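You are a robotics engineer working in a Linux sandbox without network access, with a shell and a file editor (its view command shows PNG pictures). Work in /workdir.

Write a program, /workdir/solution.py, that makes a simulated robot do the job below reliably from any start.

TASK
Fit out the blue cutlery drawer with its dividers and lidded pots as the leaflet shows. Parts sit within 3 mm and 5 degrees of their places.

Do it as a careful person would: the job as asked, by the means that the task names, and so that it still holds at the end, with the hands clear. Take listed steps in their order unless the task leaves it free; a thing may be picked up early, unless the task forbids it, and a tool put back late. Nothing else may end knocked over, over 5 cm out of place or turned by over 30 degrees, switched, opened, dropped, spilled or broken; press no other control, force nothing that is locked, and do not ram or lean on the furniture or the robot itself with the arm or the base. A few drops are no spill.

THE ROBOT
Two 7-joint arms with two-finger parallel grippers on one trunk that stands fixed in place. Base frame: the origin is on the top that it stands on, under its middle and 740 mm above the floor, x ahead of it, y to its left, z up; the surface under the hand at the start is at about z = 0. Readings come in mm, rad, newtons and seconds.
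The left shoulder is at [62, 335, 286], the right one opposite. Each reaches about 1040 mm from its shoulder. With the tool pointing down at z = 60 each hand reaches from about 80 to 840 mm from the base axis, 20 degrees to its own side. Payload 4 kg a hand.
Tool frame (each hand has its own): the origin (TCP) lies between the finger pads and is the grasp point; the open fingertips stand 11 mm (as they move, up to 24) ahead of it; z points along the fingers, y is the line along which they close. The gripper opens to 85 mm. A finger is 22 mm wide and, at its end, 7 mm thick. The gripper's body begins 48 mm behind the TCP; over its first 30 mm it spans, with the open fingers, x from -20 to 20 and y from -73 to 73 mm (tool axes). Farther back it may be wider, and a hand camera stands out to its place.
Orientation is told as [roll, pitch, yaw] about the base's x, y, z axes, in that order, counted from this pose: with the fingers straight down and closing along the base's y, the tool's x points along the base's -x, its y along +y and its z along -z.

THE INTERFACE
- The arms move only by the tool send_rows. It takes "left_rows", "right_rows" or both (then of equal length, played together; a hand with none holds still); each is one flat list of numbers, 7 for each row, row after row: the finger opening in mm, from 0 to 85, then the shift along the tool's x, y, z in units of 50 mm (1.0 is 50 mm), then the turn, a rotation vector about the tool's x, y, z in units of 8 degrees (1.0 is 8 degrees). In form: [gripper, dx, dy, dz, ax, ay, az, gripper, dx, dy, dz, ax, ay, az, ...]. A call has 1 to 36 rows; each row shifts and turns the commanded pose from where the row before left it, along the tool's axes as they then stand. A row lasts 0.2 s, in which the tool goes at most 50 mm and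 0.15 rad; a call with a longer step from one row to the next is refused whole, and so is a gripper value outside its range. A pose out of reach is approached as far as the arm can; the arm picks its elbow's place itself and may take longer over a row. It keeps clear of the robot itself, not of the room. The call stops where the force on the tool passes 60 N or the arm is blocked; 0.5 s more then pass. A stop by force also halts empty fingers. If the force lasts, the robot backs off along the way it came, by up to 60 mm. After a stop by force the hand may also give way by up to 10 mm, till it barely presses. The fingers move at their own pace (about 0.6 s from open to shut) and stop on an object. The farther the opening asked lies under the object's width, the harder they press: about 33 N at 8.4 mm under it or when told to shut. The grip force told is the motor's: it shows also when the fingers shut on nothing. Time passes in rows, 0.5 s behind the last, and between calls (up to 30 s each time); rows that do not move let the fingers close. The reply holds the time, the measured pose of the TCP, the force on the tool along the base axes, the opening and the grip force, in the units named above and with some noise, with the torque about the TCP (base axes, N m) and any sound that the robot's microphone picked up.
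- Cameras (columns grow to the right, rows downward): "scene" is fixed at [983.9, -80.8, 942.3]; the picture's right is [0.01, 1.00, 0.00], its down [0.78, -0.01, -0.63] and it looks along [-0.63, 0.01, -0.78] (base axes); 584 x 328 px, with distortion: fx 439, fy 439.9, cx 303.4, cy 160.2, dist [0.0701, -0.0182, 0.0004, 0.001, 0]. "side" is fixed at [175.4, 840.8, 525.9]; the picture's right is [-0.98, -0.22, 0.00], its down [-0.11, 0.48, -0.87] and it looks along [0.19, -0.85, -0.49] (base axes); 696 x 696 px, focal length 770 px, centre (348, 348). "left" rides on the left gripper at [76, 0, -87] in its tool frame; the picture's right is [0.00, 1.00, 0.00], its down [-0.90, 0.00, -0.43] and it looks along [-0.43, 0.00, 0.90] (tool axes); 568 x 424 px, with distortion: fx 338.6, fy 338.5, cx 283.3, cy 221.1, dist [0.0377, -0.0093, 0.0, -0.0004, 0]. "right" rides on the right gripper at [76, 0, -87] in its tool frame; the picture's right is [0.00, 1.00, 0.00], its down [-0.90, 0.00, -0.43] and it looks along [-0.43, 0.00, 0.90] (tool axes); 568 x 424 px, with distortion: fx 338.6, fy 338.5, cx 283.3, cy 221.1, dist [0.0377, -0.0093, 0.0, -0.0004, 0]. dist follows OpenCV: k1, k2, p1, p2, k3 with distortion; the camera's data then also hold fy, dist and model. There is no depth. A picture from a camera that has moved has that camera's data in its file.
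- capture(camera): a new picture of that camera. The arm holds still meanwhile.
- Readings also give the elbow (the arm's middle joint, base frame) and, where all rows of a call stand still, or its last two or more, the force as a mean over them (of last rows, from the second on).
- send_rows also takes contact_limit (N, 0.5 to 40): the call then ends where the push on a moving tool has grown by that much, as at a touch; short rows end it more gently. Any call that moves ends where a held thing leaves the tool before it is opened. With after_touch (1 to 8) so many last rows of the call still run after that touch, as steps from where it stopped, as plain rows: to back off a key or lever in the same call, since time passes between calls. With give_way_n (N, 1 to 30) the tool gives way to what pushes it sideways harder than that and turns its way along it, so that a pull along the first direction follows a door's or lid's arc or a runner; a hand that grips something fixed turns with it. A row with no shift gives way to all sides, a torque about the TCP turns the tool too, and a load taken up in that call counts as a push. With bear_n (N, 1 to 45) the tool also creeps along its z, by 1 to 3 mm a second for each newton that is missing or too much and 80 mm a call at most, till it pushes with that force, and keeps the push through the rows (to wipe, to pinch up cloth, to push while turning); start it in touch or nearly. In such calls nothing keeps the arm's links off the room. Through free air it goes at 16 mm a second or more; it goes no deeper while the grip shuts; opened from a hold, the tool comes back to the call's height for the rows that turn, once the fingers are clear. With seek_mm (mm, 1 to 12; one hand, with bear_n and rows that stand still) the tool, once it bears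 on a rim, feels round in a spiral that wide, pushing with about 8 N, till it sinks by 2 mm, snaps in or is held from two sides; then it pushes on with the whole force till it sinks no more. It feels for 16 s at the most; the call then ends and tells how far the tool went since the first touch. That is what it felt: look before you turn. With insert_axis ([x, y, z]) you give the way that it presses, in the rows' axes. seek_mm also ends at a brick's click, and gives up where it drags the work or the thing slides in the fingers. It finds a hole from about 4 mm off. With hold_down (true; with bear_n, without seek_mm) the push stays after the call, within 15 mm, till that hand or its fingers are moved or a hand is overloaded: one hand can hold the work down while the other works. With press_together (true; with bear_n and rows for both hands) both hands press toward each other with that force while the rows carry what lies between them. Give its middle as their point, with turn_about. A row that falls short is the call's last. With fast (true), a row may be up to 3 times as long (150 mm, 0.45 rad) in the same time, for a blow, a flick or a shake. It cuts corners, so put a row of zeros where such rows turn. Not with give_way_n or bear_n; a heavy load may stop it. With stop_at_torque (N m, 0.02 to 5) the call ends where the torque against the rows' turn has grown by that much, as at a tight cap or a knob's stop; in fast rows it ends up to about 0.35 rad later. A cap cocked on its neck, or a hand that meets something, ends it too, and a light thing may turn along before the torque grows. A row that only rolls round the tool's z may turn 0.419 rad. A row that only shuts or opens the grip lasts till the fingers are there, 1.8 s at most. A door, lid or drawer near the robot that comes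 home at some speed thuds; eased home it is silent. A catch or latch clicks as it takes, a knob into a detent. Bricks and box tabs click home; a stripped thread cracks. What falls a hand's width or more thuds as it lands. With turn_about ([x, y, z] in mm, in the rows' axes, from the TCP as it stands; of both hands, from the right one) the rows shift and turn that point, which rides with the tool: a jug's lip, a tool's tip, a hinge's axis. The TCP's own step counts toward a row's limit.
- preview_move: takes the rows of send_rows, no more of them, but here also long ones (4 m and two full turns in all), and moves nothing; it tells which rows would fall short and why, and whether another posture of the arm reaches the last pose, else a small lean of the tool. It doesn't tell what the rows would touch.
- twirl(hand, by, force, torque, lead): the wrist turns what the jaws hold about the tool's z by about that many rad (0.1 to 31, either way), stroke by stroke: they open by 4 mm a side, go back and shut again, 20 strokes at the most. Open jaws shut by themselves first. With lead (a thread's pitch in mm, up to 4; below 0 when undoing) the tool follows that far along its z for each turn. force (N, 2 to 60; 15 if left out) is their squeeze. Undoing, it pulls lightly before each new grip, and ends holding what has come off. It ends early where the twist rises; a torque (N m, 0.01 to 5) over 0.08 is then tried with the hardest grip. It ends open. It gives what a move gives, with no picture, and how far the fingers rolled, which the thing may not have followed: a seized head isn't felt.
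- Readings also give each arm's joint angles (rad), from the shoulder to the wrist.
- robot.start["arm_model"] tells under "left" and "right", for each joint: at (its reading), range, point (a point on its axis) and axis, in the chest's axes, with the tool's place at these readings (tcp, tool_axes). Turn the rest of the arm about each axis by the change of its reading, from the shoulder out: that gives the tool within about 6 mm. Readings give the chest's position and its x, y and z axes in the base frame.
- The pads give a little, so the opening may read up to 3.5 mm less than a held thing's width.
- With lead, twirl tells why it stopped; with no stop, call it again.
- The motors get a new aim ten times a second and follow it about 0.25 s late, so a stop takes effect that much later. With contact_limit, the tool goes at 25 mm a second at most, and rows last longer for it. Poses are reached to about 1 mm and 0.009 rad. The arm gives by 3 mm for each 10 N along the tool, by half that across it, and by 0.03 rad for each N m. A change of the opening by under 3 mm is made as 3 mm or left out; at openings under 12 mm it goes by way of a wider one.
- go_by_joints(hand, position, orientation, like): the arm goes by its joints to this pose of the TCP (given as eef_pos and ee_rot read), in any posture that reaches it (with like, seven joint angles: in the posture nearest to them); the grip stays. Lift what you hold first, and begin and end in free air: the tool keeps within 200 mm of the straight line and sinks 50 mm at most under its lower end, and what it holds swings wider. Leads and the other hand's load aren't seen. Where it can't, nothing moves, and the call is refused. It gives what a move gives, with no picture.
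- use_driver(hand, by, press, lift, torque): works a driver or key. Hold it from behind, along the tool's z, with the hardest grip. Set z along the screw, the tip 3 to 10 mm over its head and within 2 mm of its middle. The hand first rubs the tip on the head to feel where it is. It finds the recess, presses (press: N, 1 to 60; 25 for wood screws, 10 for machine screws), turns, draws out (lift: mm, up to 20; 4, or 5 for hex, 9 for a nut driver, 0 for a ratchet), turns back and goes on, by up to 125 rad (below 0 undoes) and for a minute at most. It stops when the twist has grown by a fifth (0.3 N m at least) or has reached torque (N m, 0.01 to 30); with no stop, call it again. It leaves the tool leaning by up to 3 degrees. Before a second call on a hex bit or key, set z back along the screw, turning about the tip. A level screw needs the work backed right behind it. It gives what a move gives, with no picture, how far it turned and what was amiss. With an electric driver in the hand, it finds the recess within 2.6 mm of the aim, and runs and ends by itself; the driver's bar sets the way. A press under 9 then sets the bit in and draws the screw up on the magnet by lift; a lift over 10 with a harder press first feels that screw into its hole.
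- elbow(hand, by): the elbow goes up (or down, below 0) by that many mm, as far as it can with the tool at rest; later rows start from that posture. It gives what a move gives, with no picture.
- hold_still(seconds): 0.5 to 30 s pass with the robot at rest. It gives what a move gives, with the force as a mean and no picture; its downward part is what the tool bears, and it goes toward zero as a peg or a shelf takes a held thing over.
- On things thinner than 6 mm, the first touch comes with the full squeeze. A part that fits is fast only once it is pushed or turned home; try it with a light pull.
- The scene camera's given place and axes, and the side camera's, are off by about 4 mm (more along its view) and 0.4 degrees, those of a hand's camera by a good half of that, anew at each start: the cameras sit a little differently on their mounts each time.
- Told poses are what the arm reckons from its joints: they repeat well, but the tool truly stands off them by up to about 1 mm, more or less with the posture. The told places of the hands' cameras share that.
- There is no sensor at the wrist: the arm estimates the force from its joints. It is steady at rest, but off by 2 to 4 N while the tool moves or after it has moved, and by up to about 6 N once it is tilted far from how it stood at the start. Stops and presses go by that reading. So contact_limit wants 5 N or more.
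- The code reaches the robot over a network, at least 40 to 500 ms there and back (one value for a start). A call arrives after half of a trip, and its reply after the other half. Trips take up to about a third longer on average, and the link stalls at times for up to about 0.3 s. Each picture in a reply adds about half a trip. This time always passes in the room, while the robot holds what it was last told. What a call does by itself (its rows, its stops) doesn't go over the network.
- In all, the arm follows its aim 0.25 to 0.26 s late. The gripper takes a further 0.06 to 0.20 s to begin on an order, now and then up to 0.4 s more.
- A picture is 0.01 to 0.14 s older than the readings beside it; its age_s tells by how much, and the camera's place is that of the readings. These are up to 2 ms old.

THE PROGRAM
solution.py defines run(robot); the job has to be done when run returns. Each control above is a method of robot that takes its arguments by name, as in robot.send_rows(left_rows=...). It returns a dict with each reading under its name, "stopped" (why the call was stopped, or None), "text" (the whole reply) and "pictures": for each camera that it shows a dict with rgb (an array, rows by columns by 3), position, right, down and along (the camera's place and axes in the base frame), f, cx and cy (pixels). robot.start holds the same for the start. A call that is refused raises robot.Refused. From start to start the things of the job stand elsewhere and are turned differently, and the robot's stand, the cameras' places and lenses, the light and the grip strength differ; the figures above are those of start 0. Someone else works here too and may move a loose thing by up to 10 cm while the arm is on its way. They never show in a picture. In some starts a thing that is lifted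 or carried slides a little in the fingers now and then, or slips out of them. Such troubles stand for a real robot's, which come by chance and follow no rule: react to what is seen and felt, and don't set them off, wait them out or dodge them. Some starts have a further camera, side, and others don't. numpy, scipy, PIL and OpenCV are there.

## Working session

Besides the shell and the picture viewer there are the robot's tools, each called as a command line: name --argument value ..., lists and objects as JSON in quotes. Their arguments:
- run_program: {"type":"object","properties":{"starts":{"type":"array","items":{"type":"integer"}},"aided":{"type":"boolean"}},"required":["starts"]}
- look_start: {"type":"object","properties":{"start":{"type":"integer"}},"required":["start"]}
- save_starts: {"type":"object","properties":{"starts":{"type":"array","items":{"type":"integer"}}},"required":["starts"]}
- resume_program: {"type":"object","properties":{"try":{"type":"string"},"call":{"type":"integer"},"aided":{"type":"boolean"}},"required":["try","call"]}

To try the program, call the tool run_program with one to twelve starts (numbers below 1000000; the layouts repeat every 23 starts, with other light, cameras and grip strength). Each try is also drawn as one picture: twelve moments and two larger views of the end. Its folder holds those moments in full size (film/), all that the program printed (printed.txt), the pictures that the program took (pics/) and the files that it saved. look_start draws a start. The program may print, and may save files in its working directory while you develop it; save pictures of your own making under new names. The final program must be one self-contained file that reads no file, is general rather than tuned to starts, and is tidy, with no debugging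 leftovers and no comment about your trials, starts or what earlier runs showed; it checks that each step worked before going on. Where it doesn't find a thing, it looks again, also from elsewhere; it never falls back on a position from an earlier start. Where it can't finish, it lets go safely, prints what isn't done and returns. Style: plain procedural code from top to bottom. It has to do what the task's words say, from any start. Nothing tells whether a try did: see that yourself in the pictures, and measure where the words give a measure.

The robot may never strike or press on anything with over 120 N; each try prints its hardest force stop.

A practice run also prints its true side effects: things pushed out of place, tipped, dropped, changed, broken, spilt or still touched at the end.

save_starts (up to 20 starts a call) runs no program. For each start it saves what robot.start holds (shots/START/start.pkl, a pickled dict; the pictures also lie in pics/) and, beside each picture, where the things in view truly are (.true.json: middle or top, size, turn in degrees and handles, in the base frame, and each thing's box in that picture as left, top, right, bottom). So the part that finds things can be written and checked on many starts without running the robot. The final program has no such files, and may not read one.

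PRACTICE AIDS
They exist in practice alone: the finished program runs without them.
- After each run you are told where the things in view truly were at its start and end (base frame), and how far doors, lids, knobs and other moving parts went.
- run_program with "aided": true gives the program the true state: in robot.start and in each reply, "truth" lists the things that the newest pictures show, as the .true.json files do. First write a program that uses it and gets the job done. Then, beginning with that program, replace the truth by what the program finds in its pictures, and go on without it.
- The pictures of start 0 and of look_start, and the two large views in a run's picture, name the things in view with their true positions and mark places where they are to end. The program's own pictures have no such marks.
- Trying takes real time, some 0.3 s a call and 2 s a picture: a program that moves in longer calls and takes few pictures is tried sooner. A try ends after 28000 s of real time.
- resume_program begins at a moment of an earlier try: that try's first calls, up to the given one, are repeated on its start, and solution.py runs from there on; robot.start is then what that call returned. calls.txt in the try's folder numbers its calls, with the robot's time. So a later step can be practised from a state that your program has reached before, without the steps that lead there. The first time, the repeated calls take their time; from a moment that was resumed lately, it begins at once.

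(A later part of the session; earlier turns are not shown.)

```bash
cd /workdir; ls; ls src; wc -l src/*; cat build.sh
```

```text
__pycache__
ba.py
base.py
build.sh
cam.py
cases.pkl
dev_survey.py
ed.py
ev.sh
kin.py
lay.py
lf.py
mon.py
off.py
ov.py
pics
plan.py
rect.py
runs
sh.py
shots
solution.py
src
src_v1
src_v2
src_v3
start0
sv.py
t1.py
t10.py
t11.py
t12.py
t13.py
t14.py
t15.py
t16.py
t17.py
t18.py
t19.py
t2.py
t20.py
t21.py
t22.py
t23.py
t24.py
t25.py
t26.py
t27.py
t28.py
t29.py
t3.py
t30.py
t31.py
t32.py
t33.py
t34.py
t35.py
t36.py
t37.py
t38.py
t39.py
t4.py
t40.py
t41.py
t42.py
t5.py
t6.py
t7.py
t8.py
t8b.py
t9.py
vis.py
a_head.py
b_model.py
c_vision.py
d_find.py
d_hunt.py
e_arm.py
f_plan.py
g_look.py
k_hand.py
m_rescue.py
r_run.py
z_dev.py
  172 src/a_head.py
  125 src/b_model.py
  241 src/c_vision.py
   31 src/d_find.py
  166 src/d_hunt.py
  180 src/e_arm.py
  104 src/f_plan.py
   84 src/g_look.py
  176 src/k_hand.py
  268 src/m_rescue.py
  140 src/r_run.py
  137 src/z_dev.py
 1824 total
#!/bin/bash
# build.sh final | build.sh [drops-dict] [run call]...
cd /workdir; cat src/[a-y]_*.py > solution.py
if [ "$1" != final ]; then cat src/z_dev.py >> solution.py
  D="$1"; [ -z "$D" ] && D='{}'; [ "$D" = all ] && D="dict.fromkeys(KINDS, .6)"
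  echo "DROPS = $D" >> solution.py; shift
  echo "RESUMES = {}" >> solution.py
  while [ -n "$1" ]; do
    clock=$(grep -E "^$2 [0-9]" runs/$1/log.txt | tail -1 | cut -d' ' -f2); [ -z "$clock" ] && clock=$(grep -E "^$(($2-1)) [0-9]" runs/$1/log.txt | tail -1 | cut -d' ' -f2)
    echo "RESUMES[$clock] = ('$(base64 -w0 runs/$1/w$(printf %03d $2).pkl)', $2)" >> solution.py; echo $1 $2 $clock; shift 2
  done
fi
python -m py_compile solution.py
```

```bash
cd /workdir; cat src/a_head.py src/b_model.py src/c_vision.py
```

```text
"""Fit out the cutlery drawer with its dividers and lidded pots, as the leaflet shows.

Every thing is found by fitting a model of its edges to the pictures of the hand cameras.
Lengths are in mm, angles in rad unless said otherwise, and poses are 4 x 4 matrices in the
base frame. The drawer's frame lies on the table under the middle of its inside, with x
toward the blue front. A part's frame lies in the middle of its underside, with x along it.
"""
import contextlib
import functools
import itertools

import cv2
import numpy as np
from numpy.linalg import inv, norm
from scipy.spatial.transform import Rotation

# ------------------------------------------------------------------ the kit and the leaflet

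FLOOR, WALL_TOP, DIVIDER_TOP, POT_TOP = 8., 57.3, 53., 72.

DRAWER_BOXES = [[(-146.5, 146.5), (-145.5, 145.5), (0, FLOOR)], [(146.5, 164), (-173, 173), (0, 79.5)]]
for side in (-1, 1):
    DRAWER_BOXES.append([(side * 138.5, side * 146.5), (-145.5, 145.5), (FLOOR, WALL_TOP)])
    DRAWER_BOXES.append([(-138.5, 138.5), (side * 137.5, side * 145.5), (FLOOR, WALL_TOP)])
    for span in ((-137.5, -74), (-64, -5), (5, 64), (74, 137.5)):
        DRAWER_BOXES.append([(side * 134.5, side * 138.5), span, (FLOOR, WALL_TOP)])
    for span in ((-134.5, -75), (-65, 40), (50, 134.5)):
        DRAWER_BOXES.append([span, (side * 133.5, side * 137.5), (FLOOR, WALL_TOP)])

BOARD = (-4.5, 4.5)
SQUARE = (-28.5, 28.5)
BOTH_SIDES = ((-27, -6), (6, 27))

# boxes, unmarked: the shape, with and without edges to fit. top: the height of the outline
# that is searched for. turns: how many ways round it is the same. width, opening, tips: the
# jaws' gap on it, their gap on the way to it, and the height that the fingertips go down to.
# press: the jaws' gap with which it is pressed home, and the point where they do so.
KINDS = {
    'drawer': dict(
        boxes=DRAWER_BOXES,
        unmarked=[[(-166, 146.5), span, (0, 14)] for span in ((-169, -145.5), (145.5, 169))],
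        top=WALL_TOP, turns=1),
    'long stand': dict(
        boxes=[[x, y, (0, 12.5)] for x in ((-121, -101), (101, 121)) for y in BOTH_SIDES]),
    'short stand': dict(
        boxes=[[x, y, (0, 12.5)] for x in ((-28, -8), (8, 28)) for y in BOTH_SIDES]),
    'cross divider': dict(
        boxes=[[(-137, 137), BOARD, (0, 22.5)]]
        + [[span, BOARD, (22.5, 45)] for span in ((-137, -74), (-64, -5), (5, 64), (74, 137))],
        top=45, turns=2, width=9, opening=30, tips=15, press=(0, (25, 0, 45))),
    'long divider': dict(
        boxes=[[span, BOARD, (0, 45)] for span in ((-138, -75), (-65, 40), (50, 138))]
        + [[(-75, -65), BOARD, (22.5, 45)], [(40, 50), (-2, 2), (0, 45)]],
        top=45, turns=1, width=9, opening=30, tips=15, press=(0, (0, 0, 45))),
    'short divider': dict(
        boxes=[[(-32, 32), BOARD, (0, 45)]],
        top=45, turns=2, width=9, opening=30, tips=19, press=(0, (0, 0, 45))),
    'pot': dict(
        boxes=[[SQUARE, SQUARE, (0, 4)]]
        + [[SQUARE, span, (4, 64)] for span in ((-28.5, -24.5), (24.5, 28.5))]
        + [[span, SQUARE, (4, 64)] for span in ((-28.5, -24.5), (24.5, 28.5))],
        top=64, turns=4, width=57, opening=78, tips=52, press=(46, (0, 0, 64))),
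    'lid': dict(
        boxes=[[SQUARE, SQUARE, (5, 10)], [(-23.5, 23.5), (-23.5, 23.5), (0, 5)]],
        unmarked=[[(-8, 8), (-8, 8), (10, 26)]],
        top=10, turns=4, width=16, opening=40, tips=12.5, press=(0, (0, 0, 26))),
}

# The leaflet's steps: the kind, its places (x, y, turn in degrees) in the drawer, the height
# of its underside when it is home, and the height at which it first meets a rim.
STEPS = [
    ('cross divider', [(-70, 0, 90)], FLOOR, WALL_TOP),
    ('long divider', [(0, -69, 0), (0, 0, 0), (0, 69, 0)], FLOOR, WALL_TOP),
    ('short divider', [(45, 103.5, 90), (45, 34.5, 90)], FLOOR, WALL_TOP),
    ('pot', [(-104.5, -34.5, 0), (-104.5, -103.5, 0)], FLOOR, WALL_TOP),
    ('lid', [(-104.5, -34.5, 0), (-104.5, -103.5, 0)], POT_TOP - 5, POT_TOP),
]

LONG_KINDS = ('cross divider', 'long divider')
HANDS = ('left', 'right')
FINGERS_DOWN = np.diag([-1., 1., -1.])
UP = np.array([0., 0., 1.])
TRAVEL_HEIGHT = 220.    # of the tool, on its way over everything on the table
CARRY_HEIGHT = 96.      # of a part's underside, on its way to the drawer
TURNING_HEIGHT = 280.   # of the tool, where a fallen part is turned upright
MOST_ROUNDS = 60        # of taking, putting in or looking for a part, before the job is given up

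state = {}      # the robot, its latest readings, and what each hand is doing
things = []     # every thing that has been found: kind, model, pose


class Trouble(Exception):
    """A step did not work, and is to be begun anew."""


class NoWay(Trouble):
    """The arm did not move, as it can't get where it was sent."""


class Stuck(Exception):
    """The job can't go on."""


# ------------------------------------------------------------------ poses

def unit(vectors):
    return vectors / np.maximum(norm(vectors, axis=-1, keepdims=True), 1e-9)


def spin(vector):
    return cv2.Rodrigues(np.asarray(vector, float))[0]


def frame(place=(0, 0, 0), axes=np.eye(3)):
    pose = np.eye(4)
    pose[:3, :3], pose[:3, 3] = axes, place
    return pose


def nudge(six):
    return frame(six[:3], spin(six[3:]))


def flat(x, y, turn=0., z=0.):
    return frame((x, y, z), spin((0, 0, turn)))


def raised(pose, by, way=UP):
    return frame(by * way) @ pose


def at_height(pose, z):
    return raised(pose, z - pose[2, 3])


def aloft(pose, height=TRAVEL_HEIGHT):
    return at_height(pose, max(pose[2, 3], height))


def apply(pose, points):
    return np.asarray(points, float) @ pose[:3, :3].T + pose[:3, 3]


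def turn_between(a, b):
    """The rotation vector from pose a to pose b, in a's axes."""
    return Rotation.from_matrix(a[:3, :3].T @ b[:3, :3]).as_rotvec()


def distance(a, b):
    return norm(a[:3, 3] - b[:3, 3])


def heading(pose):
    return np.arctan2(pose[1, 0], pose[0, 0])


def tool_pose(x, y, z, turn=0., lean=0.):
    """Fingers down and the camera toward +x, then leaned to raise the camera and turned (degrees)."""
    axes = spin((0, 0, np.radians(turn) + np.pi)) @ spin((0, np.radians(lean), 0)) @ FINGERS_DOWN
    return frame((x, y, z), axes)


def same_poses(thing, pose):
    """All poses in which the thing looks as it does in this one."""
    turns = KINDS[thing['kind']]['turns']
    return [pose @ flat(0, 0, 2 * np.pi * k / turns) for k in range(turns)]


def nearest_twin(thing, pose, like):
    return min(same_poses(thing, pose), key=lambda twin: norm(turn_between(twin, like)))


# ------------------------------------------------------------------ models made of boxes

RING = np.array([(np.cos(angle), np.sin(angle), 0) for angle in np.arange(12) * np.pi / 6])
SQUARE_RING = RING / np.abs(RING).max(1, keepdims=True)


def inside(boxes, points):
    return ((points[:, None] > boxes[:, :, 0]) & (points[:, None] < boxes[:, :, 1])).all(2).any(1)


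def face_width(boxes, point, normal, across):
    """How far the face with this normal runs on from a point on its edge."""
    steps = np.arange(.25, 40, .5)
    on_face = point + steps[:, None] * across
    runs = inside(boxes, on_face - .1 * normal) & ~inside(boxes, on_face + .1 * normal)
    return steps[np.argmin(np.append(runs[:-1], False))]


def edge_model(kind):
    """Points along the edges of a kind's boxes, each with its two faces' normals and extents."""
    boxes = np.sort(np.array(KINDS[kind]['boxes'], float), 2)
    whole = np.sort(np.array(KINDS[kind]['boxes'] + KINDS[kind].get('unmarked', []), float), 2)
    spacing = {'drawer': 6, 'short divider': 2, 'lid': 2}.get(kind, 3)
    axes, rows, shares = np.eye(3), [], []
    quarters = list(itertools.product((-1, 1), (-1, 1)))
    for k in range(3):
        i, j = (k + 1) % 3, (k + 2) % 3
        stations = np.arange(boxes[:, k].min() + .25, boxes[:, k].max(), .5)
        for a, b in itertools.product(np.unique(boxes[:, i]), np.unique(boxes[:, j])):
            line = stations[:, None] * axes[k] + a * axes[i] + b * axes[j]
            filled = np.array([inside(boxes, line + .1 * (p * axes[i] + q * axes[j])) for p, q in quarters]).T
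            for run in np.split(np.arange(len(line)), np.flatnonzero((filled[1:] != filled[:-1]).any(1)) + 1):
                pattern = filled[run[0]]
                if pattern.sum() not in ((1, 3) if kind == 'drawer' else (1,)):
                    continue
                outward = -1 if pattern.sum() == 1 else 1
                p, q = quarters[np.argmax(pattern == (outward < 0))]
                n1, n2 = outward * p * axes[i], outward * q * axes[j]
                middle, length = line[run].mean(0), len(run) / 2
                f1 = outward * n2 * face_width(boxes, middle, n1, outward * n2)
                f2 = outward * n1 * face_width(boxes, middle, n2, outward * n1)
                count = max(1, int(length / spacing))
                for along in (np.arange(count) - (count - 1) / 2) * spacing:
                    rows.append([middle + along * axes[k], axes[k], n1, n2, f1, f2])
                    shares.append(count ** -.5)
    if kind == 'lid':       # the two rims of the round knob's chamfer
        for out in [*RING, *apply(flat(0, 0, np.pi / 12), RING)]:
            slope, normal = 1.9 * out - 2.3 * UP, unit(2.3 * out + 1.9 * UP)
            rows.append([6 * out + 25.5 * UP, np.cross(UP, out), UP, normal, -12 * out, slope])
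            rows.append([7.9 * out + 23.2 * UP, np.cross(UP, out), normal, out, -slope, -13 * UP])
            shares += [.35, .35]
    rows = np.array(rows)
    if 'divider' in kind:   # the ends taper toward the foot
        x, _, z = rows[:, 0].T
        rows[:, 0, 0] -= np.sign(x) * (np.abs(x) == boxes[:, 0].max()) * np.maximum(2 - z / 5, 0)
    probes = rows[:, 0] + .15 * rows[:, 2:4].sum(1)     # points just outside the boxes, to test for sight
    if kind == 'lid':
        probes[probes[:, 2] > 20, 2] = 26.2
    return dict(boxes=whole, points=rows[:, 0], along=rows[:, 1], normals=rows[:, 2:4], faces=rows[:, 4:6],
                probes=probes, shares=np.array(shares))


MODELS = {kind: edge_model(kind) for kind in KINDS}


def middle_of(kind):
    points = MODELS[kind]['points']
    return (points.min(0) + points.max(0)) / 2


def tip_ahead(gap):
    """How far the fingertips stand ahead of the TCP at this opening."""
    return np.sqrt(57 ** 2 - (gap / 2 - 6) ** 2) - 32.7


def finger_boxes(gap):
    tip, half = tip_ahead(gap), gap / 2
    one = np.array([[(-11, 11), (half, half + 7), (tip - 14, tip)],
                    [(-11, 11), (half, half + 15), (tip - 38, tip - 14)],
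                    [(-19, 19), (half - 1, half + 22), (tip - 75, tip - 37)],
                    [(-16, 16), (half + 12, min(half + 55, 75)), (-90, tip - 46)]])
    other = one.copy()
    other[:, 1] = -one[:, 1, ::-1]
    return np.vstack([one, other])


def hand_boxes(gap):
    """The fingers, the gripper's body, its camera and the wrist, in the tool's frame."""
    return np.array([*finger_boxes(gap), [(-20, 20), (-40, 40), (-80, -48)], [(-38, 38), (-45, 45), (-150, -55)],
                     [(50, 105), (-40, 40), (-125, -70)], [(-42, 42), (-42, 42), (-330, -150)]])


def points_in(boxes, spacing):
    grids = [np.meshgrid(*(np.linspace(low, high, int((high - low) / spacing) + 2) for low, high in box)) for box in boxes]
    return np.vstack([np.stack(grid, -1).reshape(-1, 3) for grid in grids])


def bounds(boxes):
    return np.stack([boxes[:, :, 0].min(0), boxes[:, :, 1].max(0)], 1)[None]


def away_from(boxes, points):
    """How far each point is from the nearest box; less than zero inside one."""
    beyond = np.maximum(boxes[:, :, 0] - points[:, None], points[:, None] - boxes[:, :, 1])
    return (norm(np.maximum(beyond, 0), axis=2) + np.minimum(beyond.max(2), 0)).min(1)


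def first_hits(boxes, eye, rays):
    """After how many of its own lengths each ray from the eye meets one of the boxes."""
    rays = np.where(np.abs(rays) < 1e-9, 1e-9, rays)[:, None]
    low, high = (boxes[:, :, 0] - eye) / rays, (boxes[:, :, 1] - eye) / rays
    enter, leave = np.minimum(low, high).max(2), np.maximum(low, high).min(2)
    return np.where((enter < leave) & (leave > 0), enter, np.inf).min(1)


def hits_on(screens, eye, rays):
    """The same for boxes that each come with a pose, and with an eye and rays in the base frame."""
    hits = np.full(len(rays), np.inf)
    for boxes, pose in screens:
        start, ways = apply(inv(pose), eye), rays @ pose[:3, :3]
        near = first_hits(bounds(boxes), start, ways) < hits
        hits[near] = np.minimum(hits[near], first_hits(boxes, start, ways[near]))
    return hits


# ------------------------------------------------------------------ seeing

COLUMN = np.array([[(-42., 42), (-42, 42), (0, 340)]])
ON_PLATE = np.vstack([SQUARE_RING * half + (0, 0, z) for half, z in
                      ((14, 10.2), (20, 10.2), (26, 10.2), (28.7, 7.5), (26, 4.8), (19, -.2), (9, -.2))])
ON_KNOB = np.vstack([RING * 3 + (0, 0, 26.2)] + [RING[::3] * 8.2 + (0, 0, z) for z in (17, 21)])
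LIGHT_AND_COLOUR = np.float32([[.6, 1.5, .4], [.6, 0, -.8], [.6, -1.5, .4]])


def make_shot(hand, picture, tool, screens):
    """A picture, with maps of where it shows wood of any kind, the lids' walnut and their knobs' brass."""
    def over_grey(values):
        return np.float32(values - np.percentile(values, 35))

    rgb = picture['rgb'].astype(np.float32)
    rgb *= 100 / max(rgb.mean(), 20)
    red, green, blue = cv2.split(cv2.GaussianBlur(rgb, (0, 0), 1.))
    warmth, yellow = (over_grey((colour - blue) / (red + green + blue + 30)) for colour in (red, green))
    brass = np.clip(np.minimum(warmth - .07, 2 * yellow - .075) / .02, 0, 1)
    red, green, blue = (np.maximum(colour - np.percentile(colour, .1), 0) for colour in cv2.split(cv2.GaussianBlur(rgb, (0, 0), 1.5)))
    redness, purple = (values / (red + green + blue + 25) for values in (red - green, red - 2 * green + blue))
    walnut = np.float32(np.clip((purple - np.median(purple)) / .02 - .5, 0, 1) * np.clip(over_grey(redness) / .025 - .6, 0, 1))
    return dict(picture, hand=hand, tool=tool, screens=screens,
                image=rgb @ LIGHT_AND_COLOUR, warmth=warmth, walnut=walnut, brass=brass)


def camera(shot):
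    return shot['tool'] @ state['mount'][shot['hand']]


def pixels(shot, points):
    """Where points given in the camera's frame fall in its picture."""
    depth = np.maximum(points[..., 2], 1.)
    x, y = np.clip(points[..., 0] / depth, -1.5, 1.5), np.clip(points[..., 1] / depth, -1.5, 1.5)
    k1, k2, p1, p2, k3 = shot.get('dist', np.zeros(5))
    r = x * x + y * y
    swell = 1 + r * (k1 + r * (k2 + r * k3))
    x, y = x * swell + 2 * p1 * x * y + p2 * (r + 2 * x * x), y * swell + p1 * (r + 2 * y * y) + 2 * p2 * x * y
    return np.stack([shot['cx'] + shot['f'] * x, shot['cy'] + shot.get('fy', shot['f']) * y], -1)


def in_picture(shot, spots, margin=5):
    height, width = shot['warmth'].shape
    return (spots > margin).all(-1) & (spots < [width - 1 - margin, height - 1 - margin]).all(-1)


def sample(image, spots):
    spots = spots.astype(np.float32)
    return cv2.remap(image, spots[..., 0], spots[..., 1], cv2.INTER_LINEAR, borderMode=cv2.BORDER_REPLICATE)


def screened(shot, points, but=None):
    """Which points (base frame) the robot or a known thing hides from the camera."""
    screens = shot['screens'] + [(MODELS[thing['kind']]['boxes'] + [-.5, .5], thing['pose']) for thing in things if thing is not but]
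    eye = camera(shot)[:3, 3]
    return hits_on(screens, eye, points - eye) < 1


def edges_in_sight(shot, thing, view):
    """The thing's edge points that the picture shows, when view is its pose in the camera's frame.

    Gives their numbers, their normals in the picture, whether they lie on the thing's outline,
    and whether another edge runs so close that the two blur into one.
    """
    model = MODELS[thing['kind']]
    points, eye = model['points'], inv(view)[:3, 3]
    ahead = apply(view, points)
    spots = pixels(shot, ahead)
    along = pixels(shot, apply(view, points + model['along'])) - spots
    scale = norm(along, axis=1)
    normals = along[:, ::-1] * [1, -1] / np.maximum(scale, 1e-6)[:, None]
    facing = np.einsum('nkj,nj->nk', model['normals'], eye - points) > 0
    far_sides = pixels(shot, apply(view, points[:, None] + model['faces'])) - spots[:, None]
    widths = np.einsum('nkj,nj->nk', far_sides, normals)
    blurred, outline = (facing & (np.abs(widths) < 3)).any(1), ~facing.all(1)
    seen = (ahead[:, 2] > 20) & in_picture(shot, spots) & facing.any(1) & (outline | ~blurred)
    seen &= scale * ahead[:, 2] / shot['f'] > .25
    seen[seen] = first_hits(model['boxes'], eye, model['probes'][seen] - eye) > 1
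    seen[seen] = ~screened(shot, apply(camera(shot), ahead[seen]), thing)
    normals *= np.where(outline, -np.sign((widths * facing).sum(1)), 1)[:, None]
    return np.flatnonzero(seen), normals[seen], outline[seen], blurred[seen]


def edge_offsets(shot, spots, normals, reach):
    """How far along each normal the clearest near edge lies (px), and how clear it is (0 to 1)."""
    steps = np.arange(-np.ceil(reach) - 2, np.ceil(reach) + 2.01, .5)
    across = spots[:, None] + steps[None, :, None] * normals[:, None]
    along = (normals[:, ::-1] * [1, -1])[:, None]
    profile = sum(sample(shot['image'], across + k * along) for k in range(-2, 3)) / 5
    slope = norm(profile[:, 4:] + profile[:, 3:-1] - profile[:, 1:-3] - profile[:, :-4], axis=2) / 3
    steps = steps[2:-2]
    peaks = (slope[:, 1:-1] >= slope[:, :-2]) & (slope[:, 1:-1] > slope[:, 2:])
    merit = peaks * slope[:, 1:-1] * np.exp(-(steps[1:-1] / reach) ** 2)
    rows, best = np.arange(len(spots)), merit.argmax(1) + 1
    before, peak, after = slope[rows, best - 1], slope[rows, best], slope[rows, best + 1]
    offsets = steps[best] + .25 * (before - after) / np.minimum(before - 2 * peak + after, -1e-6)
    found = merit.max(1) > 0
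    return offsets * found, np.clip(peak / 10, 0, 1) ** 2 * found


def fit(shots, thing, spread, pivot=None, capture=3., mount_spread=(0,) * 6):
    """Fit the thing's edges to the pictures, starting from its pose.

    spread tells how unsure that pose is along and about the pivot's axes (the thing's own, if
    none is given); capture is how far off an edge may be. With mount_spread, the error of the
    camera's mount is fitted too. Gives the pose, and how far the mount must be put right.
    """
    points = MODELS[thing['kind']]['points']
    pivot = thing['pose'] if pivot is None else pivot
    rest = inv(pivot) @ thing['pose']
    spread = np.array([*spread, *mount_spread], float)
    free = np.flatnonzero(spread)
    x = np.zeros(12)

    def view(shot, x):
        change = x * spread
        return inv(camera(shot) @ nudge(change[6:])) @ pivot @ nudge(change[:6]) @ rest

    for share in (1, .7, .45, .3, 0, 0):
        errors, slopes, weights, limits = [], [], [], []
        for shot in shots:
            numbers, normals, outline, blurred = edges_in_sight(shot, thing, view(shot, x))
            if len(numbers) < 6:
                continue
            ahead = apply(view(shot, x), points[numbers])
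            spots = pixels(shot, ahead)
            reach = np.clip(share * capture * shot['f'] / np.median(ahead[:, 2]), 2, 30)
            offsets, clear = edge_offsets(shot, spots, normals, reach)
            moved = [pixels(shot, apply(view(shot, x + 1e-3 * np.eye(12)[k]), points[numbers])) for k in free]
            slopes.append(((np.array(moved) - spots) * normals).sum(2).T / 1e-3)
            errors.append(-offsets)
            weights.append(clear * np.where(blurred, .2, 1) * np.where(outline | (share < .5), 1, .1))
            limits.append(np.full(len(numbers), reach / 3))
        if not errors:
            break
        errors, slopes, weights, limits = map(np.concatenate, (errors, slopes, weights, limits))
        step = np.zeros(len(free))
        for slack in (3, 2, 1, 1, 1, 1):
            trust = weights / (1 + ((errors + slopes @ step) / (slack * limits)) ** 2) ** 2 / .25
            step = -np.linalg.solve(slopes.T * trust @ slopes + np.eye(len(free)), slopes.T * trust @ errors + x[free])
        x[free] += step
    return pivot @ nudge((x * spread)[:6]) @ rest, nudge((x * spread)[6:])


def colour_share(shot, thing, points, colour, if_hidden=1.):
    """What share of these points on the thing shows a colour."""
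    view = inv(camera(shot)) @ thing['pose']
    eye, spots = inv(view)[:3, 3], pixels(shot, apply(view, points))
    seen = in_picture(shot, spots) & (first_hits(MODELS[thing['kind']]['boxes'], eye, points - eye) > 1)
    seen &= ~screened(shot, apply(thing['pose'], points), thing)
    return sample(shot[colour], spots[None, seen]).mean() if seen.sum() > 1 else if_hidden


def likeness(shot, thing):
    """How well the picture bears the thing out (0 to 1), or None if it hardly shows its place."""
    model = MODELS[thing['kind']]
    view = inv(camera(shot)) @ thing['pose']
    numbers, normals, outline, blurred = edges_in_sight(shot, thing, view)
    if outline.sum() < 20:
        return None
    spots = pixels(shot, apply(view, model['points'][numbers]))
    offsets, clear = edge_offsets(shot, spots, normals, 3)
    hits = np.minimum(3 * clear, 1) * np.exp(-(offsets / np.where(blurred, 2, 1.3)) ** 4)
    weights = model['shares'][numbers] * np.where(outline, 1, .3)
    if thing['kind'] == 'lid':
        colour = min(1, colour_share(shot, thing, ON_PLATE, 'walnut') / .85) ** 2
        colour *= min(1, .3 + 1.2 * colour_share(shot, thing, ON_KNOB, 'brass'))
    else:
        colour = min(1, np.mean(sample(shot['warmth'], (spots - 2 * normals)[None, outline]) > .02) / .6)
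    return np.average(hits, weights=weights) * colour


def overall_likeness(shots, thing):
    """The mean likeness in the two pictures that show the thing best."""
    values = sorted(value for value in (likeness(shot, thing) for shot in shots) if value is not None)
    return np.mean(values[-2:]) if values else 0.


def refit(shots, thing, starts, spread, capture=3):
    """Fit the thing from its pose and from these others, and keep the first fit unless another is clearly better.

    Tells how well the pictures bear out the pose that is kept.
    """
    found = []
    for start in [thing['pose'], *starts]:
        thing['pose'] = start
        thing['pose'] = fit(shots, thing, spread, start @ frame(middle_of(thing['kind'])), capture)[0]
        found.append((overall_likeness(shots, thing) - .04 * bool(found), thing['pose']))
    thing['pose'] = max(found, key=lambda pair: pair[0])[1]
    return overall_likeness(shots, thing)


def outline_spots(shots, kind, area, count):
    """Likely poses of a kind within an area (x0, x1, y0, y1).

    The pictures are laid onto the level of the kind's top, where its outline has its true shape.
    """
    model, top = MODELS[kind], KINDS[kind]['top']
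    cell = 3. if kind == 'drawer' else 2.
    chosen = np.isclose(model['points'][:, 2], top) & (model['normals'][:, :, 2].sum(1) == 1)
    points, along, shares = model['points'][chosen], model['along'][chosen], model['shares'][chosen]
    inward = model['faces'][chosen].sum(1) * [1, 1, 0]
    inward /= norm(inward, axis=1)[:, None]
    radius = int(norm(points[:, :2], axis=1).max() / cell) + 5
    xs, ys = (np.arange(low - radius * cell, high + radius * cell, cell) for low, high in (area[:2], area[2:]))
    level = np.stack(np.broadcast_arrays(xs[:, None], ys, top), -1)
    layers, views = np.zeros((3, len(xs), len(ys)), np.float32), 0
    for shot in shots:
        spots = pixels(shot, apply(inv(camera(shot)), level))
        eye, coarse = camera(shot)[:3, 3], level[::3, ::3]
        behind = eye + (coarse - eye) * (eye[2] - FLOOR - 1) / (eye[2] - top)
        covered = screened(shot, behind.reshape(-1, 3)).reshape(coarse.shape[:2])
        valid = in_picture(shot, spots) & ~covered.repeat(3, 0).repeat(3, 1)[:len(xs), :len(ys)]
        laid = cv2.GaussianBlur(sample(cv2.GaussianBlur(shot['image'], (0, 0), .8), spots), (0, 0), .6)
        dx, dy = cv2.Sobel(laid, cv2.CV_32F, 0, 1) / 8, cv2.Sobel(laid, cv2.CV_32F, 1, 0) / 8
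        power = (dx * dx + dy * dy).sum(2) + 9 ** 2
        layers += valid * np.array([(dy * dy - dx * dx).sum(2) / power, -2 * (dx * dy).sum(2) / power,
                                    np.clip(sample(shot['warmth'], spots) / .04, 0, 1)])
        views = views + valid
    layers /= np.maximum(views, 1).astype(np.float32)
    best, best_turn = np.zeros(layers.shape[1:]), np.zeros(layers.shape[1:])
    for turn in np.arange(0, 2 * np.pi / max(KINDS[kind]['turns'], 2), min(.08, 1.6 / radius)):
        angles = 2 * (np.arctan2(along[:, 1], along[:, 0]) + turn)
        sums = []
        for layer, where, values in ((0, points, np.cos(angles)), (1, points, np.sin(angles)),
                                     (2, points + 2 * inward, 1), (2, points - 5 * inward, 1)):
            kernel = np.zeros((2 * radius + 1,) * 2, np.float32)
            np.add.at(kernel, tuple(np.rint(apply(flat(0, 0, turn), where)[:, :2] / cell + radius).astype(int).T), values * shares)
            sums.append(cv2.filter2D(layers[layer], -1, kernel / shares.sum(), borderType=cv2.BORDER_CONSTANT))
        score = (sums[0] + sums[1]) * sums[2] * (1 - .3 * sums[3])
        best_turn[score > best] = turn
        best = np.maximum(best, score)
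    best[:radius] = best[-radius:] = best[:, :radius] = best[:, -radius:] = 0
    poses = []
    while len(poses) < count and best.max() > .12:
        i, j = np.unravel_index(best.argmax(), best.shape)
        poses.append(flat(xs[i], ys[j], best_turn[i, j]))
        best[(np.abs(apply(inv(poses[-1]), level)[..., :2]) < np.maximum(.6 * points[:, :2].max(0), 7)).all(2)] = 0
    return poses
```

```bash
cd /workdir; cat src/d_find.py src/d_hunt.py src/e_arm.py
```

```text
# ------------------------------------------------------------------ finding things

ON_TABLE = (4, 4, .15, .002, .002, .06)


def overlaps(thing, other):
    """Whether the two would stand in each other."""
    points = apply(inv(other['pose']) @ thing['pose'], MODELS[thing['kind']]['points'])
    return 'stand' not in other['kind'] and inside(bounds(MODELS[other['kind']]['boxes']) + [-2, 2], points).any()


def search(shots, kinds, area):
    """Add to the known things those of these kinds that the pictures show standing in the area."""
    found = []
    for kind in kinds:
        for pose in outline_spots(shots, kind, area, 7):
            for turn in (0, np.pi)[:1 + (KINDS[kind]['turns'] == 1)]:
                thing = dict(kind=kind, pose=pose @ flat(0, 0, turn), home=False)
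                thing['pose'] = fit(shots, thing, ON_TABLE)[0]
                found.append((overall_likeness(shots, thing), thing))
    for value, thing in sorted(found, key=lambda pair: -pair[0]):
        if value > .66 and missing(thing['kind']) and not any(overlaps(thing, other) for other in things):
            things.append(thing)


def missing(kind):
    """How many parts of this kind have still to be found."""
    wanted = sum(len(places) for name, places, _, _ in STEPS if name == kind)
    return wanted - sum(thing['kind'] == kind for thing in things)


# ------------------------------------------------------------------ finding a part that has fallen
# It may lie in any pose. Many poses are tried against the edges that no known thing accounts
# for, and the best are varied and tried again until they fit.

DIRECTIONS = 12


def strange_edges(shot, kind):
    """The edges by the kind's wood that no known thing accounts for, in the picture with its distortion undone.

    Gives them as rays, the distance to the nearest of each direction, and how deep each pixel can see.
    """
    def depth_of(screens):
        coarse = rays[::2, ::2]
        hits = hits_on(screens, eye[:3, 3], coarse.reshape(-1, 3) @ eye[:3, :3].T).reshape(coarse.shape[:2])
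        return np.float32(hits.repeat(2, 0).repeat(2, 1)[:height, :width])

    height, width = shot['warmth'].shape
    centre, eye, square = np.array([shot['cx'], shot['cy']]), camera(shot), np.ones((7, 7), np.uint8)
    rays = np.dstack([(np.mgrid[:width, :height].T - centre) / shot['f'], np.ones((height, width))])
    spots = pixels(shot, 100 * rays)
    image, wood = sample(shot['image'], spots), np.float32(sample(shot['warmth'], spots) > .025)
    plain = things
    if kind == 'lid':
        wood = cv2.morphologyEx(sample(shot['walnut'], spots), cv2.MORPH_OPEN, square)
        image = np.dstack([image, 20 * wood])
        plain = [thing for thing in things if thing['kind'] != 'pot'
                 or colour_share(shot, thing, SQUARE_RING * 26.5 + 64.2 * UP, 'walnut', 0) < .2]
        wood *= depth_of([(MODELS[thing['kind']]['boxes'], thing['pose']) for thing in plain if thing['kind'] in ('pot', 'lid')]) == np.inf
    image = cv2.GaussianBlur(image, (0, 0), 1.)
    dx, dy = cv2.Sobel(image, cv2.CV_32F, 1, 0), cv2.Sobel(image, cv2.CV_32F, 0, 1)
    angle = np.arctan2(2 * (dx * dy).sum(2), (dx * dx - dy * dy).sum(2)) / 2
    strength = np.sqrt((dx * dx + dy * dy).sum(2))
    edges = cv2.Canny(np.int16(strength * np.cos(angle)), np.int16(strength * np.sin(angle)), 20, 40, L2gradient=True) > 0
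    edges &= cv2.dilate(wood, square) > .5
    known = cv2.dilate(np.uint8((depth_of(shot['screens']) < np.inf) | ~in_picture(shot, spots)), square)
    for thing in plain:
        model, view = MODELS[thing['kind']], inv(eye) @ thing['pose']
        numbers = edges_in_sight(shot, thing, view)[0]
        ends = apply(view, model['points'][numbers, None] + model['along'][numbers, None] * [[-2.5], [2.5]])
        cv2.polylines(known, list(np.int32(np.rint(centre + shot['f'] * ends[..., :2] / ends[..., 2:]))), False, 1, 3)
    edges &= known == 0
    depth = depth_of([(MODELS[thing['kind']]['boxes'], thing['pose']) for thing in things]) * 1.01
    nearness = [cv2.distanceTransform(np.uint8(~edges | (np.abs(np.sin(angle - k * np.pi / DIRECTIONS)) > .3)), cv2.DIST_L2, 3)
                for k in range(DIRECTIONS)]
    along = np.stack([-np.sin(angle[edges]), np.cos(angle[edges]), 0 * angle[edges]], 1)
    return dict(eye=eye, f=shot['f'], centre=centre, distances=np.minimum(nearness, 50), depth=np.where(known, 0, depth),
                wood=wood, rays=rays[edges] @ eye[:3, :3].T, planes=np.cross(rays[edges], along) @ eye[:3, :3].T)


def support(maps, kind, poses, blur, every=1):
    """For each pose, how many pixels of its edges the strange edges bear out, less a share of all that should show."""
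    def project(points):
        x, y, z = axes @ points.T + places[..., None]
        z = np.maximum(z, 20)
        height, width = found['depth'].shape
        column = np.int32(np.clip(found['centre'][0] + .5 + found['f'] * x / z, 0, width - 1))
        row = np.int32(np.clip(found['centre'][1] + .5 + found['f'] * y / z, 0, height - 1))
        return x / z, y / z, row, column, z < found['depth'][row, column]

    model, total = MODELS[kind], np.zeros(len(poses))
    points, along, normals = (np.float32(model[name][::every]) for name in ('points', 'along', 'normals'))
    for found in maps:
        views = np.float32(inv(found['eye']) @ poses)
        axes, places = views[:, :3, :3].transpose(1, 0, 2), views[:, :3, 3].T
        x, y, row, column, shown = project(points)
        eyes = -np.einsum('inj,in->nj', axes, places)
        first, second = (eyes @ normals[:, k].T > (points * normals[:, k]).sum(1) for k in (0, 1))
        ax, ay, az = axes @ along.T
        ax, ay = ax - x * az, ay - y * az
        direction = np.int32(np.arctan2(-ax, ay) * DIRECTIONS / np.pi + 2 * DIRECTIONS + .5) % DIRECTIONS
        weights = ((first ^ second) + .4 * (first & second)) * shown * np.hypot(ax, ay)
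        hits = np.exp(-(found['distances'][direction, row, column] / blur) ** 2)
        if kind == 'lid':
            _, _, row, column, shown = project(np.float32(RING * 17 + (0, 0, 7)))
            hits *= ((found['wood'][row, column] * shown).sum(1, keepdims=True) + 1) / (shown.sum(1, keepdims=True) + 1)
        total += (weights * (hits - .3)).sum(1)
    return total * every


def guesses(maps, kind, near, radius, count, dice):
    """Poses that each lay one edge of the part, mostly a level one, along a strange edge."""
    model = MODELS[kind]
    eyes = np.vstack([np.tile(found['eye'][:3, 3], (len(found['rays']), 1)) for found in maps])
    rays, planes = (np.vstack([found[name] for found in maps]) for name in ('rays', 'planes'))
    close = np.flatnonzero(norm(eyes + rays * (near[2] - eyes[:, 2:]) / rays[:, 2:] - near, axis=1) < radius)
    if len(close) < 30:
        return np.zeros((0, 4, 4))
    pick, point = dice.choice(close, count), dice.integers(len(model['points']), size=count)
    places = eyes[pick] + rays[pick] * (dice.uniform(5, 90, (count, 1)) - eyes[pick, 2:]) / rays[pick, 2:]
    planes = unit(planes[pick])
    level = unit(np.cross(planes, UP))
    slope = dice.normal(size=(count, 1)) * dice.choice((.01, .15, .6), (count, 1))
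    line = (level * np.cos(slope) + np.cross(planes, level) * np.sin(slope)) * dice.choice((-1, 1), (count, 1))
    across = unit(np.cross(UP, line))
    roll = dice.integers(4, size=(count, 1)) * np.pi / 2 + dice.normal(size=(count, 1)) * dice.choice((.01, .2, .8), (count, 1))
    across = across * np.cos(roll) + np.cross(line, across) * np.sin(roll)
    own = model['along'][point], model['normals'][point, 0]
    poses = np.tile(np.eye(4), (count, 1, 1))
    poses[:, :3, :3] = np.stack([line, across, np.cross(line, across)], 2) @ np.stack([*own, np.cross(*own)], 1)
    poses[:, :3, 3] = places - np.einsum('nij,nj->ni', poses[:, :3, :3], model['points'][point])
    lowest = (poses[:, 2, :3] @ model['points'][::7].T).min(1) + poses[:, 2, 3]
    return poses[(lowest > -4) & (lowest < 80)]


def hunt(maps, kind, near, radius):
    """The poses, best first, in which a part of this kind best explains the strange edges round a point."""
    dice, middle = np.random.default_rng(len(state['failed'])), frame(middle_of(kind))
    size, points = np.ptp(MODELS[kind]['points'], axis=0), len(MODELS[kind]['points'])
    levers = np.hypot(np.roll(size, 1), np.roll(size, 2)) / 2
    poses = guesses(maps, kind, near, radius, 150000, dice) if maps else []
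    if not len(poses):
        return []
    scores = np.concatenate([support(maps, kind, batch, 5, points // 45) for batch in np.array_split(poses, 50)])
    for keep, blur in ((400, 5), (250, 4), (120, 3), (60, 2), (30, 1.5)):
        poses = poses[np.argsort(-scores)[:20 * keep]]
        centres = (poses @ middle)[:, :2, 3]
        crowd = np.array([np.sum(norm(centres[:k] - centre, axis=1) < 30) for k, centre in enumerate(centres)])
        poses = poses[np.argsort(crowd > keep / 3, kind='stable')[:keep]]
        for _ in range(6):
            steps = dice.normal(size=(12 * len(poses), 6)) * dice.choice((0, .3, 1, 3), (12 * len(poses), 6)) * blur / 2
            steps[::12] = 0
            changes = np.tile(np.eye(4), (len(steps), 1, 1))
            changes[:, :3, :3], changes[:, :3, 3] = Rotation.from_rotvec(steps[:, 3:] / levers).as_matrix(), steps[:, :3]
            varied = poses.repeat(12, 0) @ middle @ changes @ inv(middle)
            scores = support(maps, kind, varied, blur, points // 90).reshape(-1, 12)
            poses, scores = varied[12 * np.arange(len(poses)) + scores.argmax(1)], scores.max(1)
    distinct = []
    for pose in poses[np.argsort(-scores)]:
        if all(distance(pose @ middle, other @ middle) > 5 or abs(pose[:3, 2] @ other[:3, 2]) < .97 for other in distinct):
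            distinct.append(pose)
    return distinct[:6]


def look_alikes(kind, pose):
    """The poses in which a part fills about the same space as in this one."""
    middle, quarter = frame((0, 0, 7) if kind == 'lid' else middle_of(kind)), np.pi / 2
    turns = [(0, 0, 0), (np.pi, 0, 0)]
    if kind == 'long divider':
        turns += [(0, np.pi, 0), (0, 0, np.pi)]
    if kind == 'pot':
        turns += [(quarter, 0, 0), (-quarter, 0, 0), (0, quarter, 0), (0, -quarter, 0)]
    lifts = (0, -5, 5) if kind == 'lid' else (0,)
    return [pose @ middle @ frame((0, 0, lift), spin(turn)) @ inv(middle) for turn in turns for lift in lifts]


def room_of(thing):
    """How far the thing is from the table or the nearest other thing; less than zero if it is in one."""
    points = apply(thing['pose'], points_in(MODELS[thing['kind']]['boxes'], 4))
    return min(points[:, 2].min(), room_around(points, thing))


def best_fit(shots, maps, kind, poses):
    """Fit a part to the pictures from each of the poses, and give the one that they bear out best."""
    found = []
    for pose in poses:
        thing = dict(kind=kind, pose=pose, home=False)
        thing['pose'] = fit(shots, thing, (3, 3, 3, .06, .06, .06), pose @ frame(middle_of(kind)))[0]
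        values = [value for value in (likeness(shot, thing) for shot in shots) if value is not None] or [0]
        merit = max(support(maps, kind, thing['pose'][None], 2)[0], 0) ** .5 * np.mean(values)
        room = room_of(thing)
        merit /= 1 + (max(0, -room - 2) / 3) ** 2 + (max(0, room - 2) / 8) ** 2
        found.append((merit * (1.1 if thing['pose'][2, 2] > .9 else 1), thing))
    return max(found, key=lambda pair: pair[0], default=(0, None))[1]


# ------------------------------------------------------------------ the arms

def call(control, **arguments):
    """Use one of the robot's controls, keep its readings, and tell why it stopped, if it did."""
    reply = getattr(state['robot'], control)(**arguments)
    state['readings'] = reply
    return reply['stopped']


def tool(hand):
    readings = state['readings']
    return frame(readings[hand + '_eef_pos'], Rotation.from_euler('xyz', readings[hand + '_ee_rot']).as_matrix() @ FINGERS_DOWN)


def gap(hand):
    return state['readings'][hand + '_finger_gap']


def shoulder(hand):
    return np.array([*state['arms'][hand]['point'][0][:2], state['chest'][2, 3]])


def chain(hand, angles):
    """The tool's pose, and the joints' points and axes, at these joint angles."""
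    arm, moved, points, axes = state['arms'][hand], state['chest'], [], []
    for point, axis, at, angle in zip(np.array(arm['point']), np.array(arm['axis']), arm['at'], angles):
        points.append(apply(moved, point))
        axes.append(moved[:3, :3] @ axis)
        turned = spin(axis / norm(axis) * (angle - at))
        moved = moved @ frame(point - turned @ point, turned)
    return moved @ frame(arm['tcp'], np.array(arm['tool_axes']).T), np.array(points), np.array(axes)


def wrist(pose):
    return apply(pose, (0, 0, -310))


def turning_sense(hand):
    """The sense in which the first and the last joint turn a downward tool, seen from above."""
    return np.sign(state['arms'][hand]['axis'][0][2])


def posture(hand, pose, spare=1.):
    """Joint angles that reach the pose with the elbow up, and with some range to spare; or None."""
    out = wrist(pose) - shoulder(hand)
    if not 246 + 6 * spare < norm(out) < 725 - 10 * spare:
        return None
    up, bearing = turning_sense(hand), np.arctan2(out[1], out[0])
    angles = np.array([up * bearing, .6, 0, 1.6, 0, 1, up * ((heading(pose) - bearing + np.pi) % (2 * np.pi) - np.pi)])
    for _ in range(30):
        reached, points, axes = chain(hand, angles)
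        error = np.append((pose - reached)[:3, 3] / 300, reached[:3, :3] @ turn_between(reached, pose))
        if norm(error) < 1e-3:
            angles = (angles + np.pi) % (2 * np.pi) - np.pi
            limits = np.array(state['arms'][hand]['range'])[:, 1] - spare * np.array([.3, .2, .2, .02, 1.4, .15, .3])
            return angles if (np.abs(angles) < limits).all() and angles[5] > .15 else None
        slopes = np.vstack([np.cross(axes, reached[:3, 3] - points).T / 300, axes.T]) * [1, 1, 0, 1, 1, 1, 1]
        step = slopes.T @ np.linalg.solve(slopes @ slopes.T + 1e-4 * np.eye(6), error)
        angles += step * min(1, .5 / np.abs(step).max())
    return None


def send(hand, rows, **options):
    for first in range(0, len(rows), 36):
        numbers = [float(number) for row in rows[first:first + 36] for number in row]
        stopped = call('send_rows', **{hand + '_rows': numbers}, **options)
        if stopped:
            return stopped
    return None


def rows_for(hand, move, step):
    """Rows that shift the tool by this vector (base frame), in steps of at most so many mm."""
    count = int(max(1, np.ceil(norm(move) / step)))
    return [[state['opening'][hand], *(move @ tool(hand)[:3, :3] / count / 50), 0, 0, 0]] * count


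def shift(hand, move, step=25., **options):
    """Move straight without turning; tells why the move stopped, if it did."""
    return send(hand, rows_for(hand, np.asarray(move, float), step), **options)


def glide(hand, goal, step=25., **options):
    return shift(hand, (goal - tool(hand))[:3, 3], step, **options)


def jaws(hand, opening):
    state['opening'][hand] = opening
    send(hand, [[opening, 0, 0, 0, 0, 0, 0]])


def rise(hand, height):
    if tool(hand)[2, 3] < height - 5 and glide(hand, at_height(tool(hand), height)):
        raise Trouble('the hand was stopped on its way up')


def swing(hand, goal, angles=None, splits=2):
    """Go through free air to a pose, by the joints, with the elbow up."""
    angles = posture(hand, goal, .3) if angles is None else np.array(angles)
    if angles is None:
        raise NoWay('a pose is out of reach')
    orientation = Rotation.from_matrix(goal[:3, :3] @ FINGERS_DOWN).as_euler('xyz')
    try:
        stopped = call('go_by_joints', hand=hand, position=goal[:3, 3].tolist(),
                       orientation=orientation.tolist(), like=angles.tolist())
    except state['robot'].Refused as refusal:
        if not splits:
            raise NoWay('the arm found no way') from refusal
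        halfway = (angles + state['readings'][hand + '_joint angles']) / 2
        swing(hand, aloft(chain(hand, halfway)[0]), halfway, splits - 1)
        swing(hand, goal, angles, splits - 1)
    else:
        if stopped:
            raise Trouble('the hand was stopped on its way')


def settle(hand, goal):
    """Come to a near pose as closely as the joints' friction allows."""
    aim = goal
    for _ in range(4):
        swing(hand, aim, state['readings'][hand + '_joint angles'])
        error = inv(tool(hand)) @ goal
        if norm(error[:3, 3]) < .45 and norm(turn_between(tool(hand), goal)) < .003:
            return
        aim = aim @ nudge(.5 * np.append(error[:3, 3], turn_between(tool(hand), goal)))


def park(hand):
    """Take the hand up and out to its own side."""
    if not state['parked'][hand]:
        rise(hand, TRAVEL_HEIGHT)
        side = np.sign(shoulder(hand)[1])
        swing(hand, tool_pose(*(shoulder(hand)[:2] + [250, side * 220]), 330, side * 40))
        state['parked'][hand] = True


def travel(hand, goal):
    """Go to a pose over everything on the table, with the other hand out of the way."""
    park(HANDS[hand == 'left'])
    state['parked'][hand] = False
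    rise(hand, TRAVEL_HEIGHT)
    swing(hand, aloft(goal))
    if goal[2, 3] < TRAVEL_HEIGHT and glide(hand, goal):
        raise Trouble('the hand was stopped on its way down')


def carry(hand, goal):
    """Go level to a pose, in hops so short that the tool keeps its height, and round the arm's column."""
    start, angles = tool(hand), posture(hand, goal, .3)
    if angles is None:
        raise NoWay('a pose is out of reach')
    change = angles - state['readings'][hand + '_joint angles']
    turn = heading(goal) - heading(start)
    turn += 2 * np.pi * np.round((turning_sense(hand) * (change[0] + change[6]) - turn) / (2 * np.pi))
    hops = int(max(distance(start, goal) / 80, abs(turn) / .6)) + 1
    for share in np.arange(1, hops) / hops:
        hop = frame((start + share * (goal - start))[:3, 3], spin(share * turn * UP) @ start[:3, :3])
        outward = unit((wrist(hop) + hop[:3, 3] - 2 * shoulder(hand)) * [1, 1, 0])
        for wider in range(0, 200, 10):
            pose = raised(hop, wider, outward)
            if room_by_posts(apply(pose, points_in(finger_boxes(57), 10))) > 20 and posture(hand, pose) is not None:
                with contextlib.suppress(NoWay):
                    swing(hand, pose, splits=0)
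                    break
    swing(hand, goal)


def look(hand):
    other = HANDS[hand == 'left']
    screens = [(finger_boxes(gap(hand)) + [-1.5, 1.5], tool(hand)), (hand_boxes(gap(other)) + [-3, 3], tool(other))]
    screens += [(COLUMN, flat(*shoulder(name)[:2])) for name in HANDS]
    return make_shot(hand, state['robot'].capture(camera=hand)['pictures'][hand], tool(hand), screens)


def look_from(hand, pose):
    travel(hand, pose)
    send(hand, [[state['opening'][hand], 0, 0, 0, 0, 0, 0]])
    return look(hand)
```

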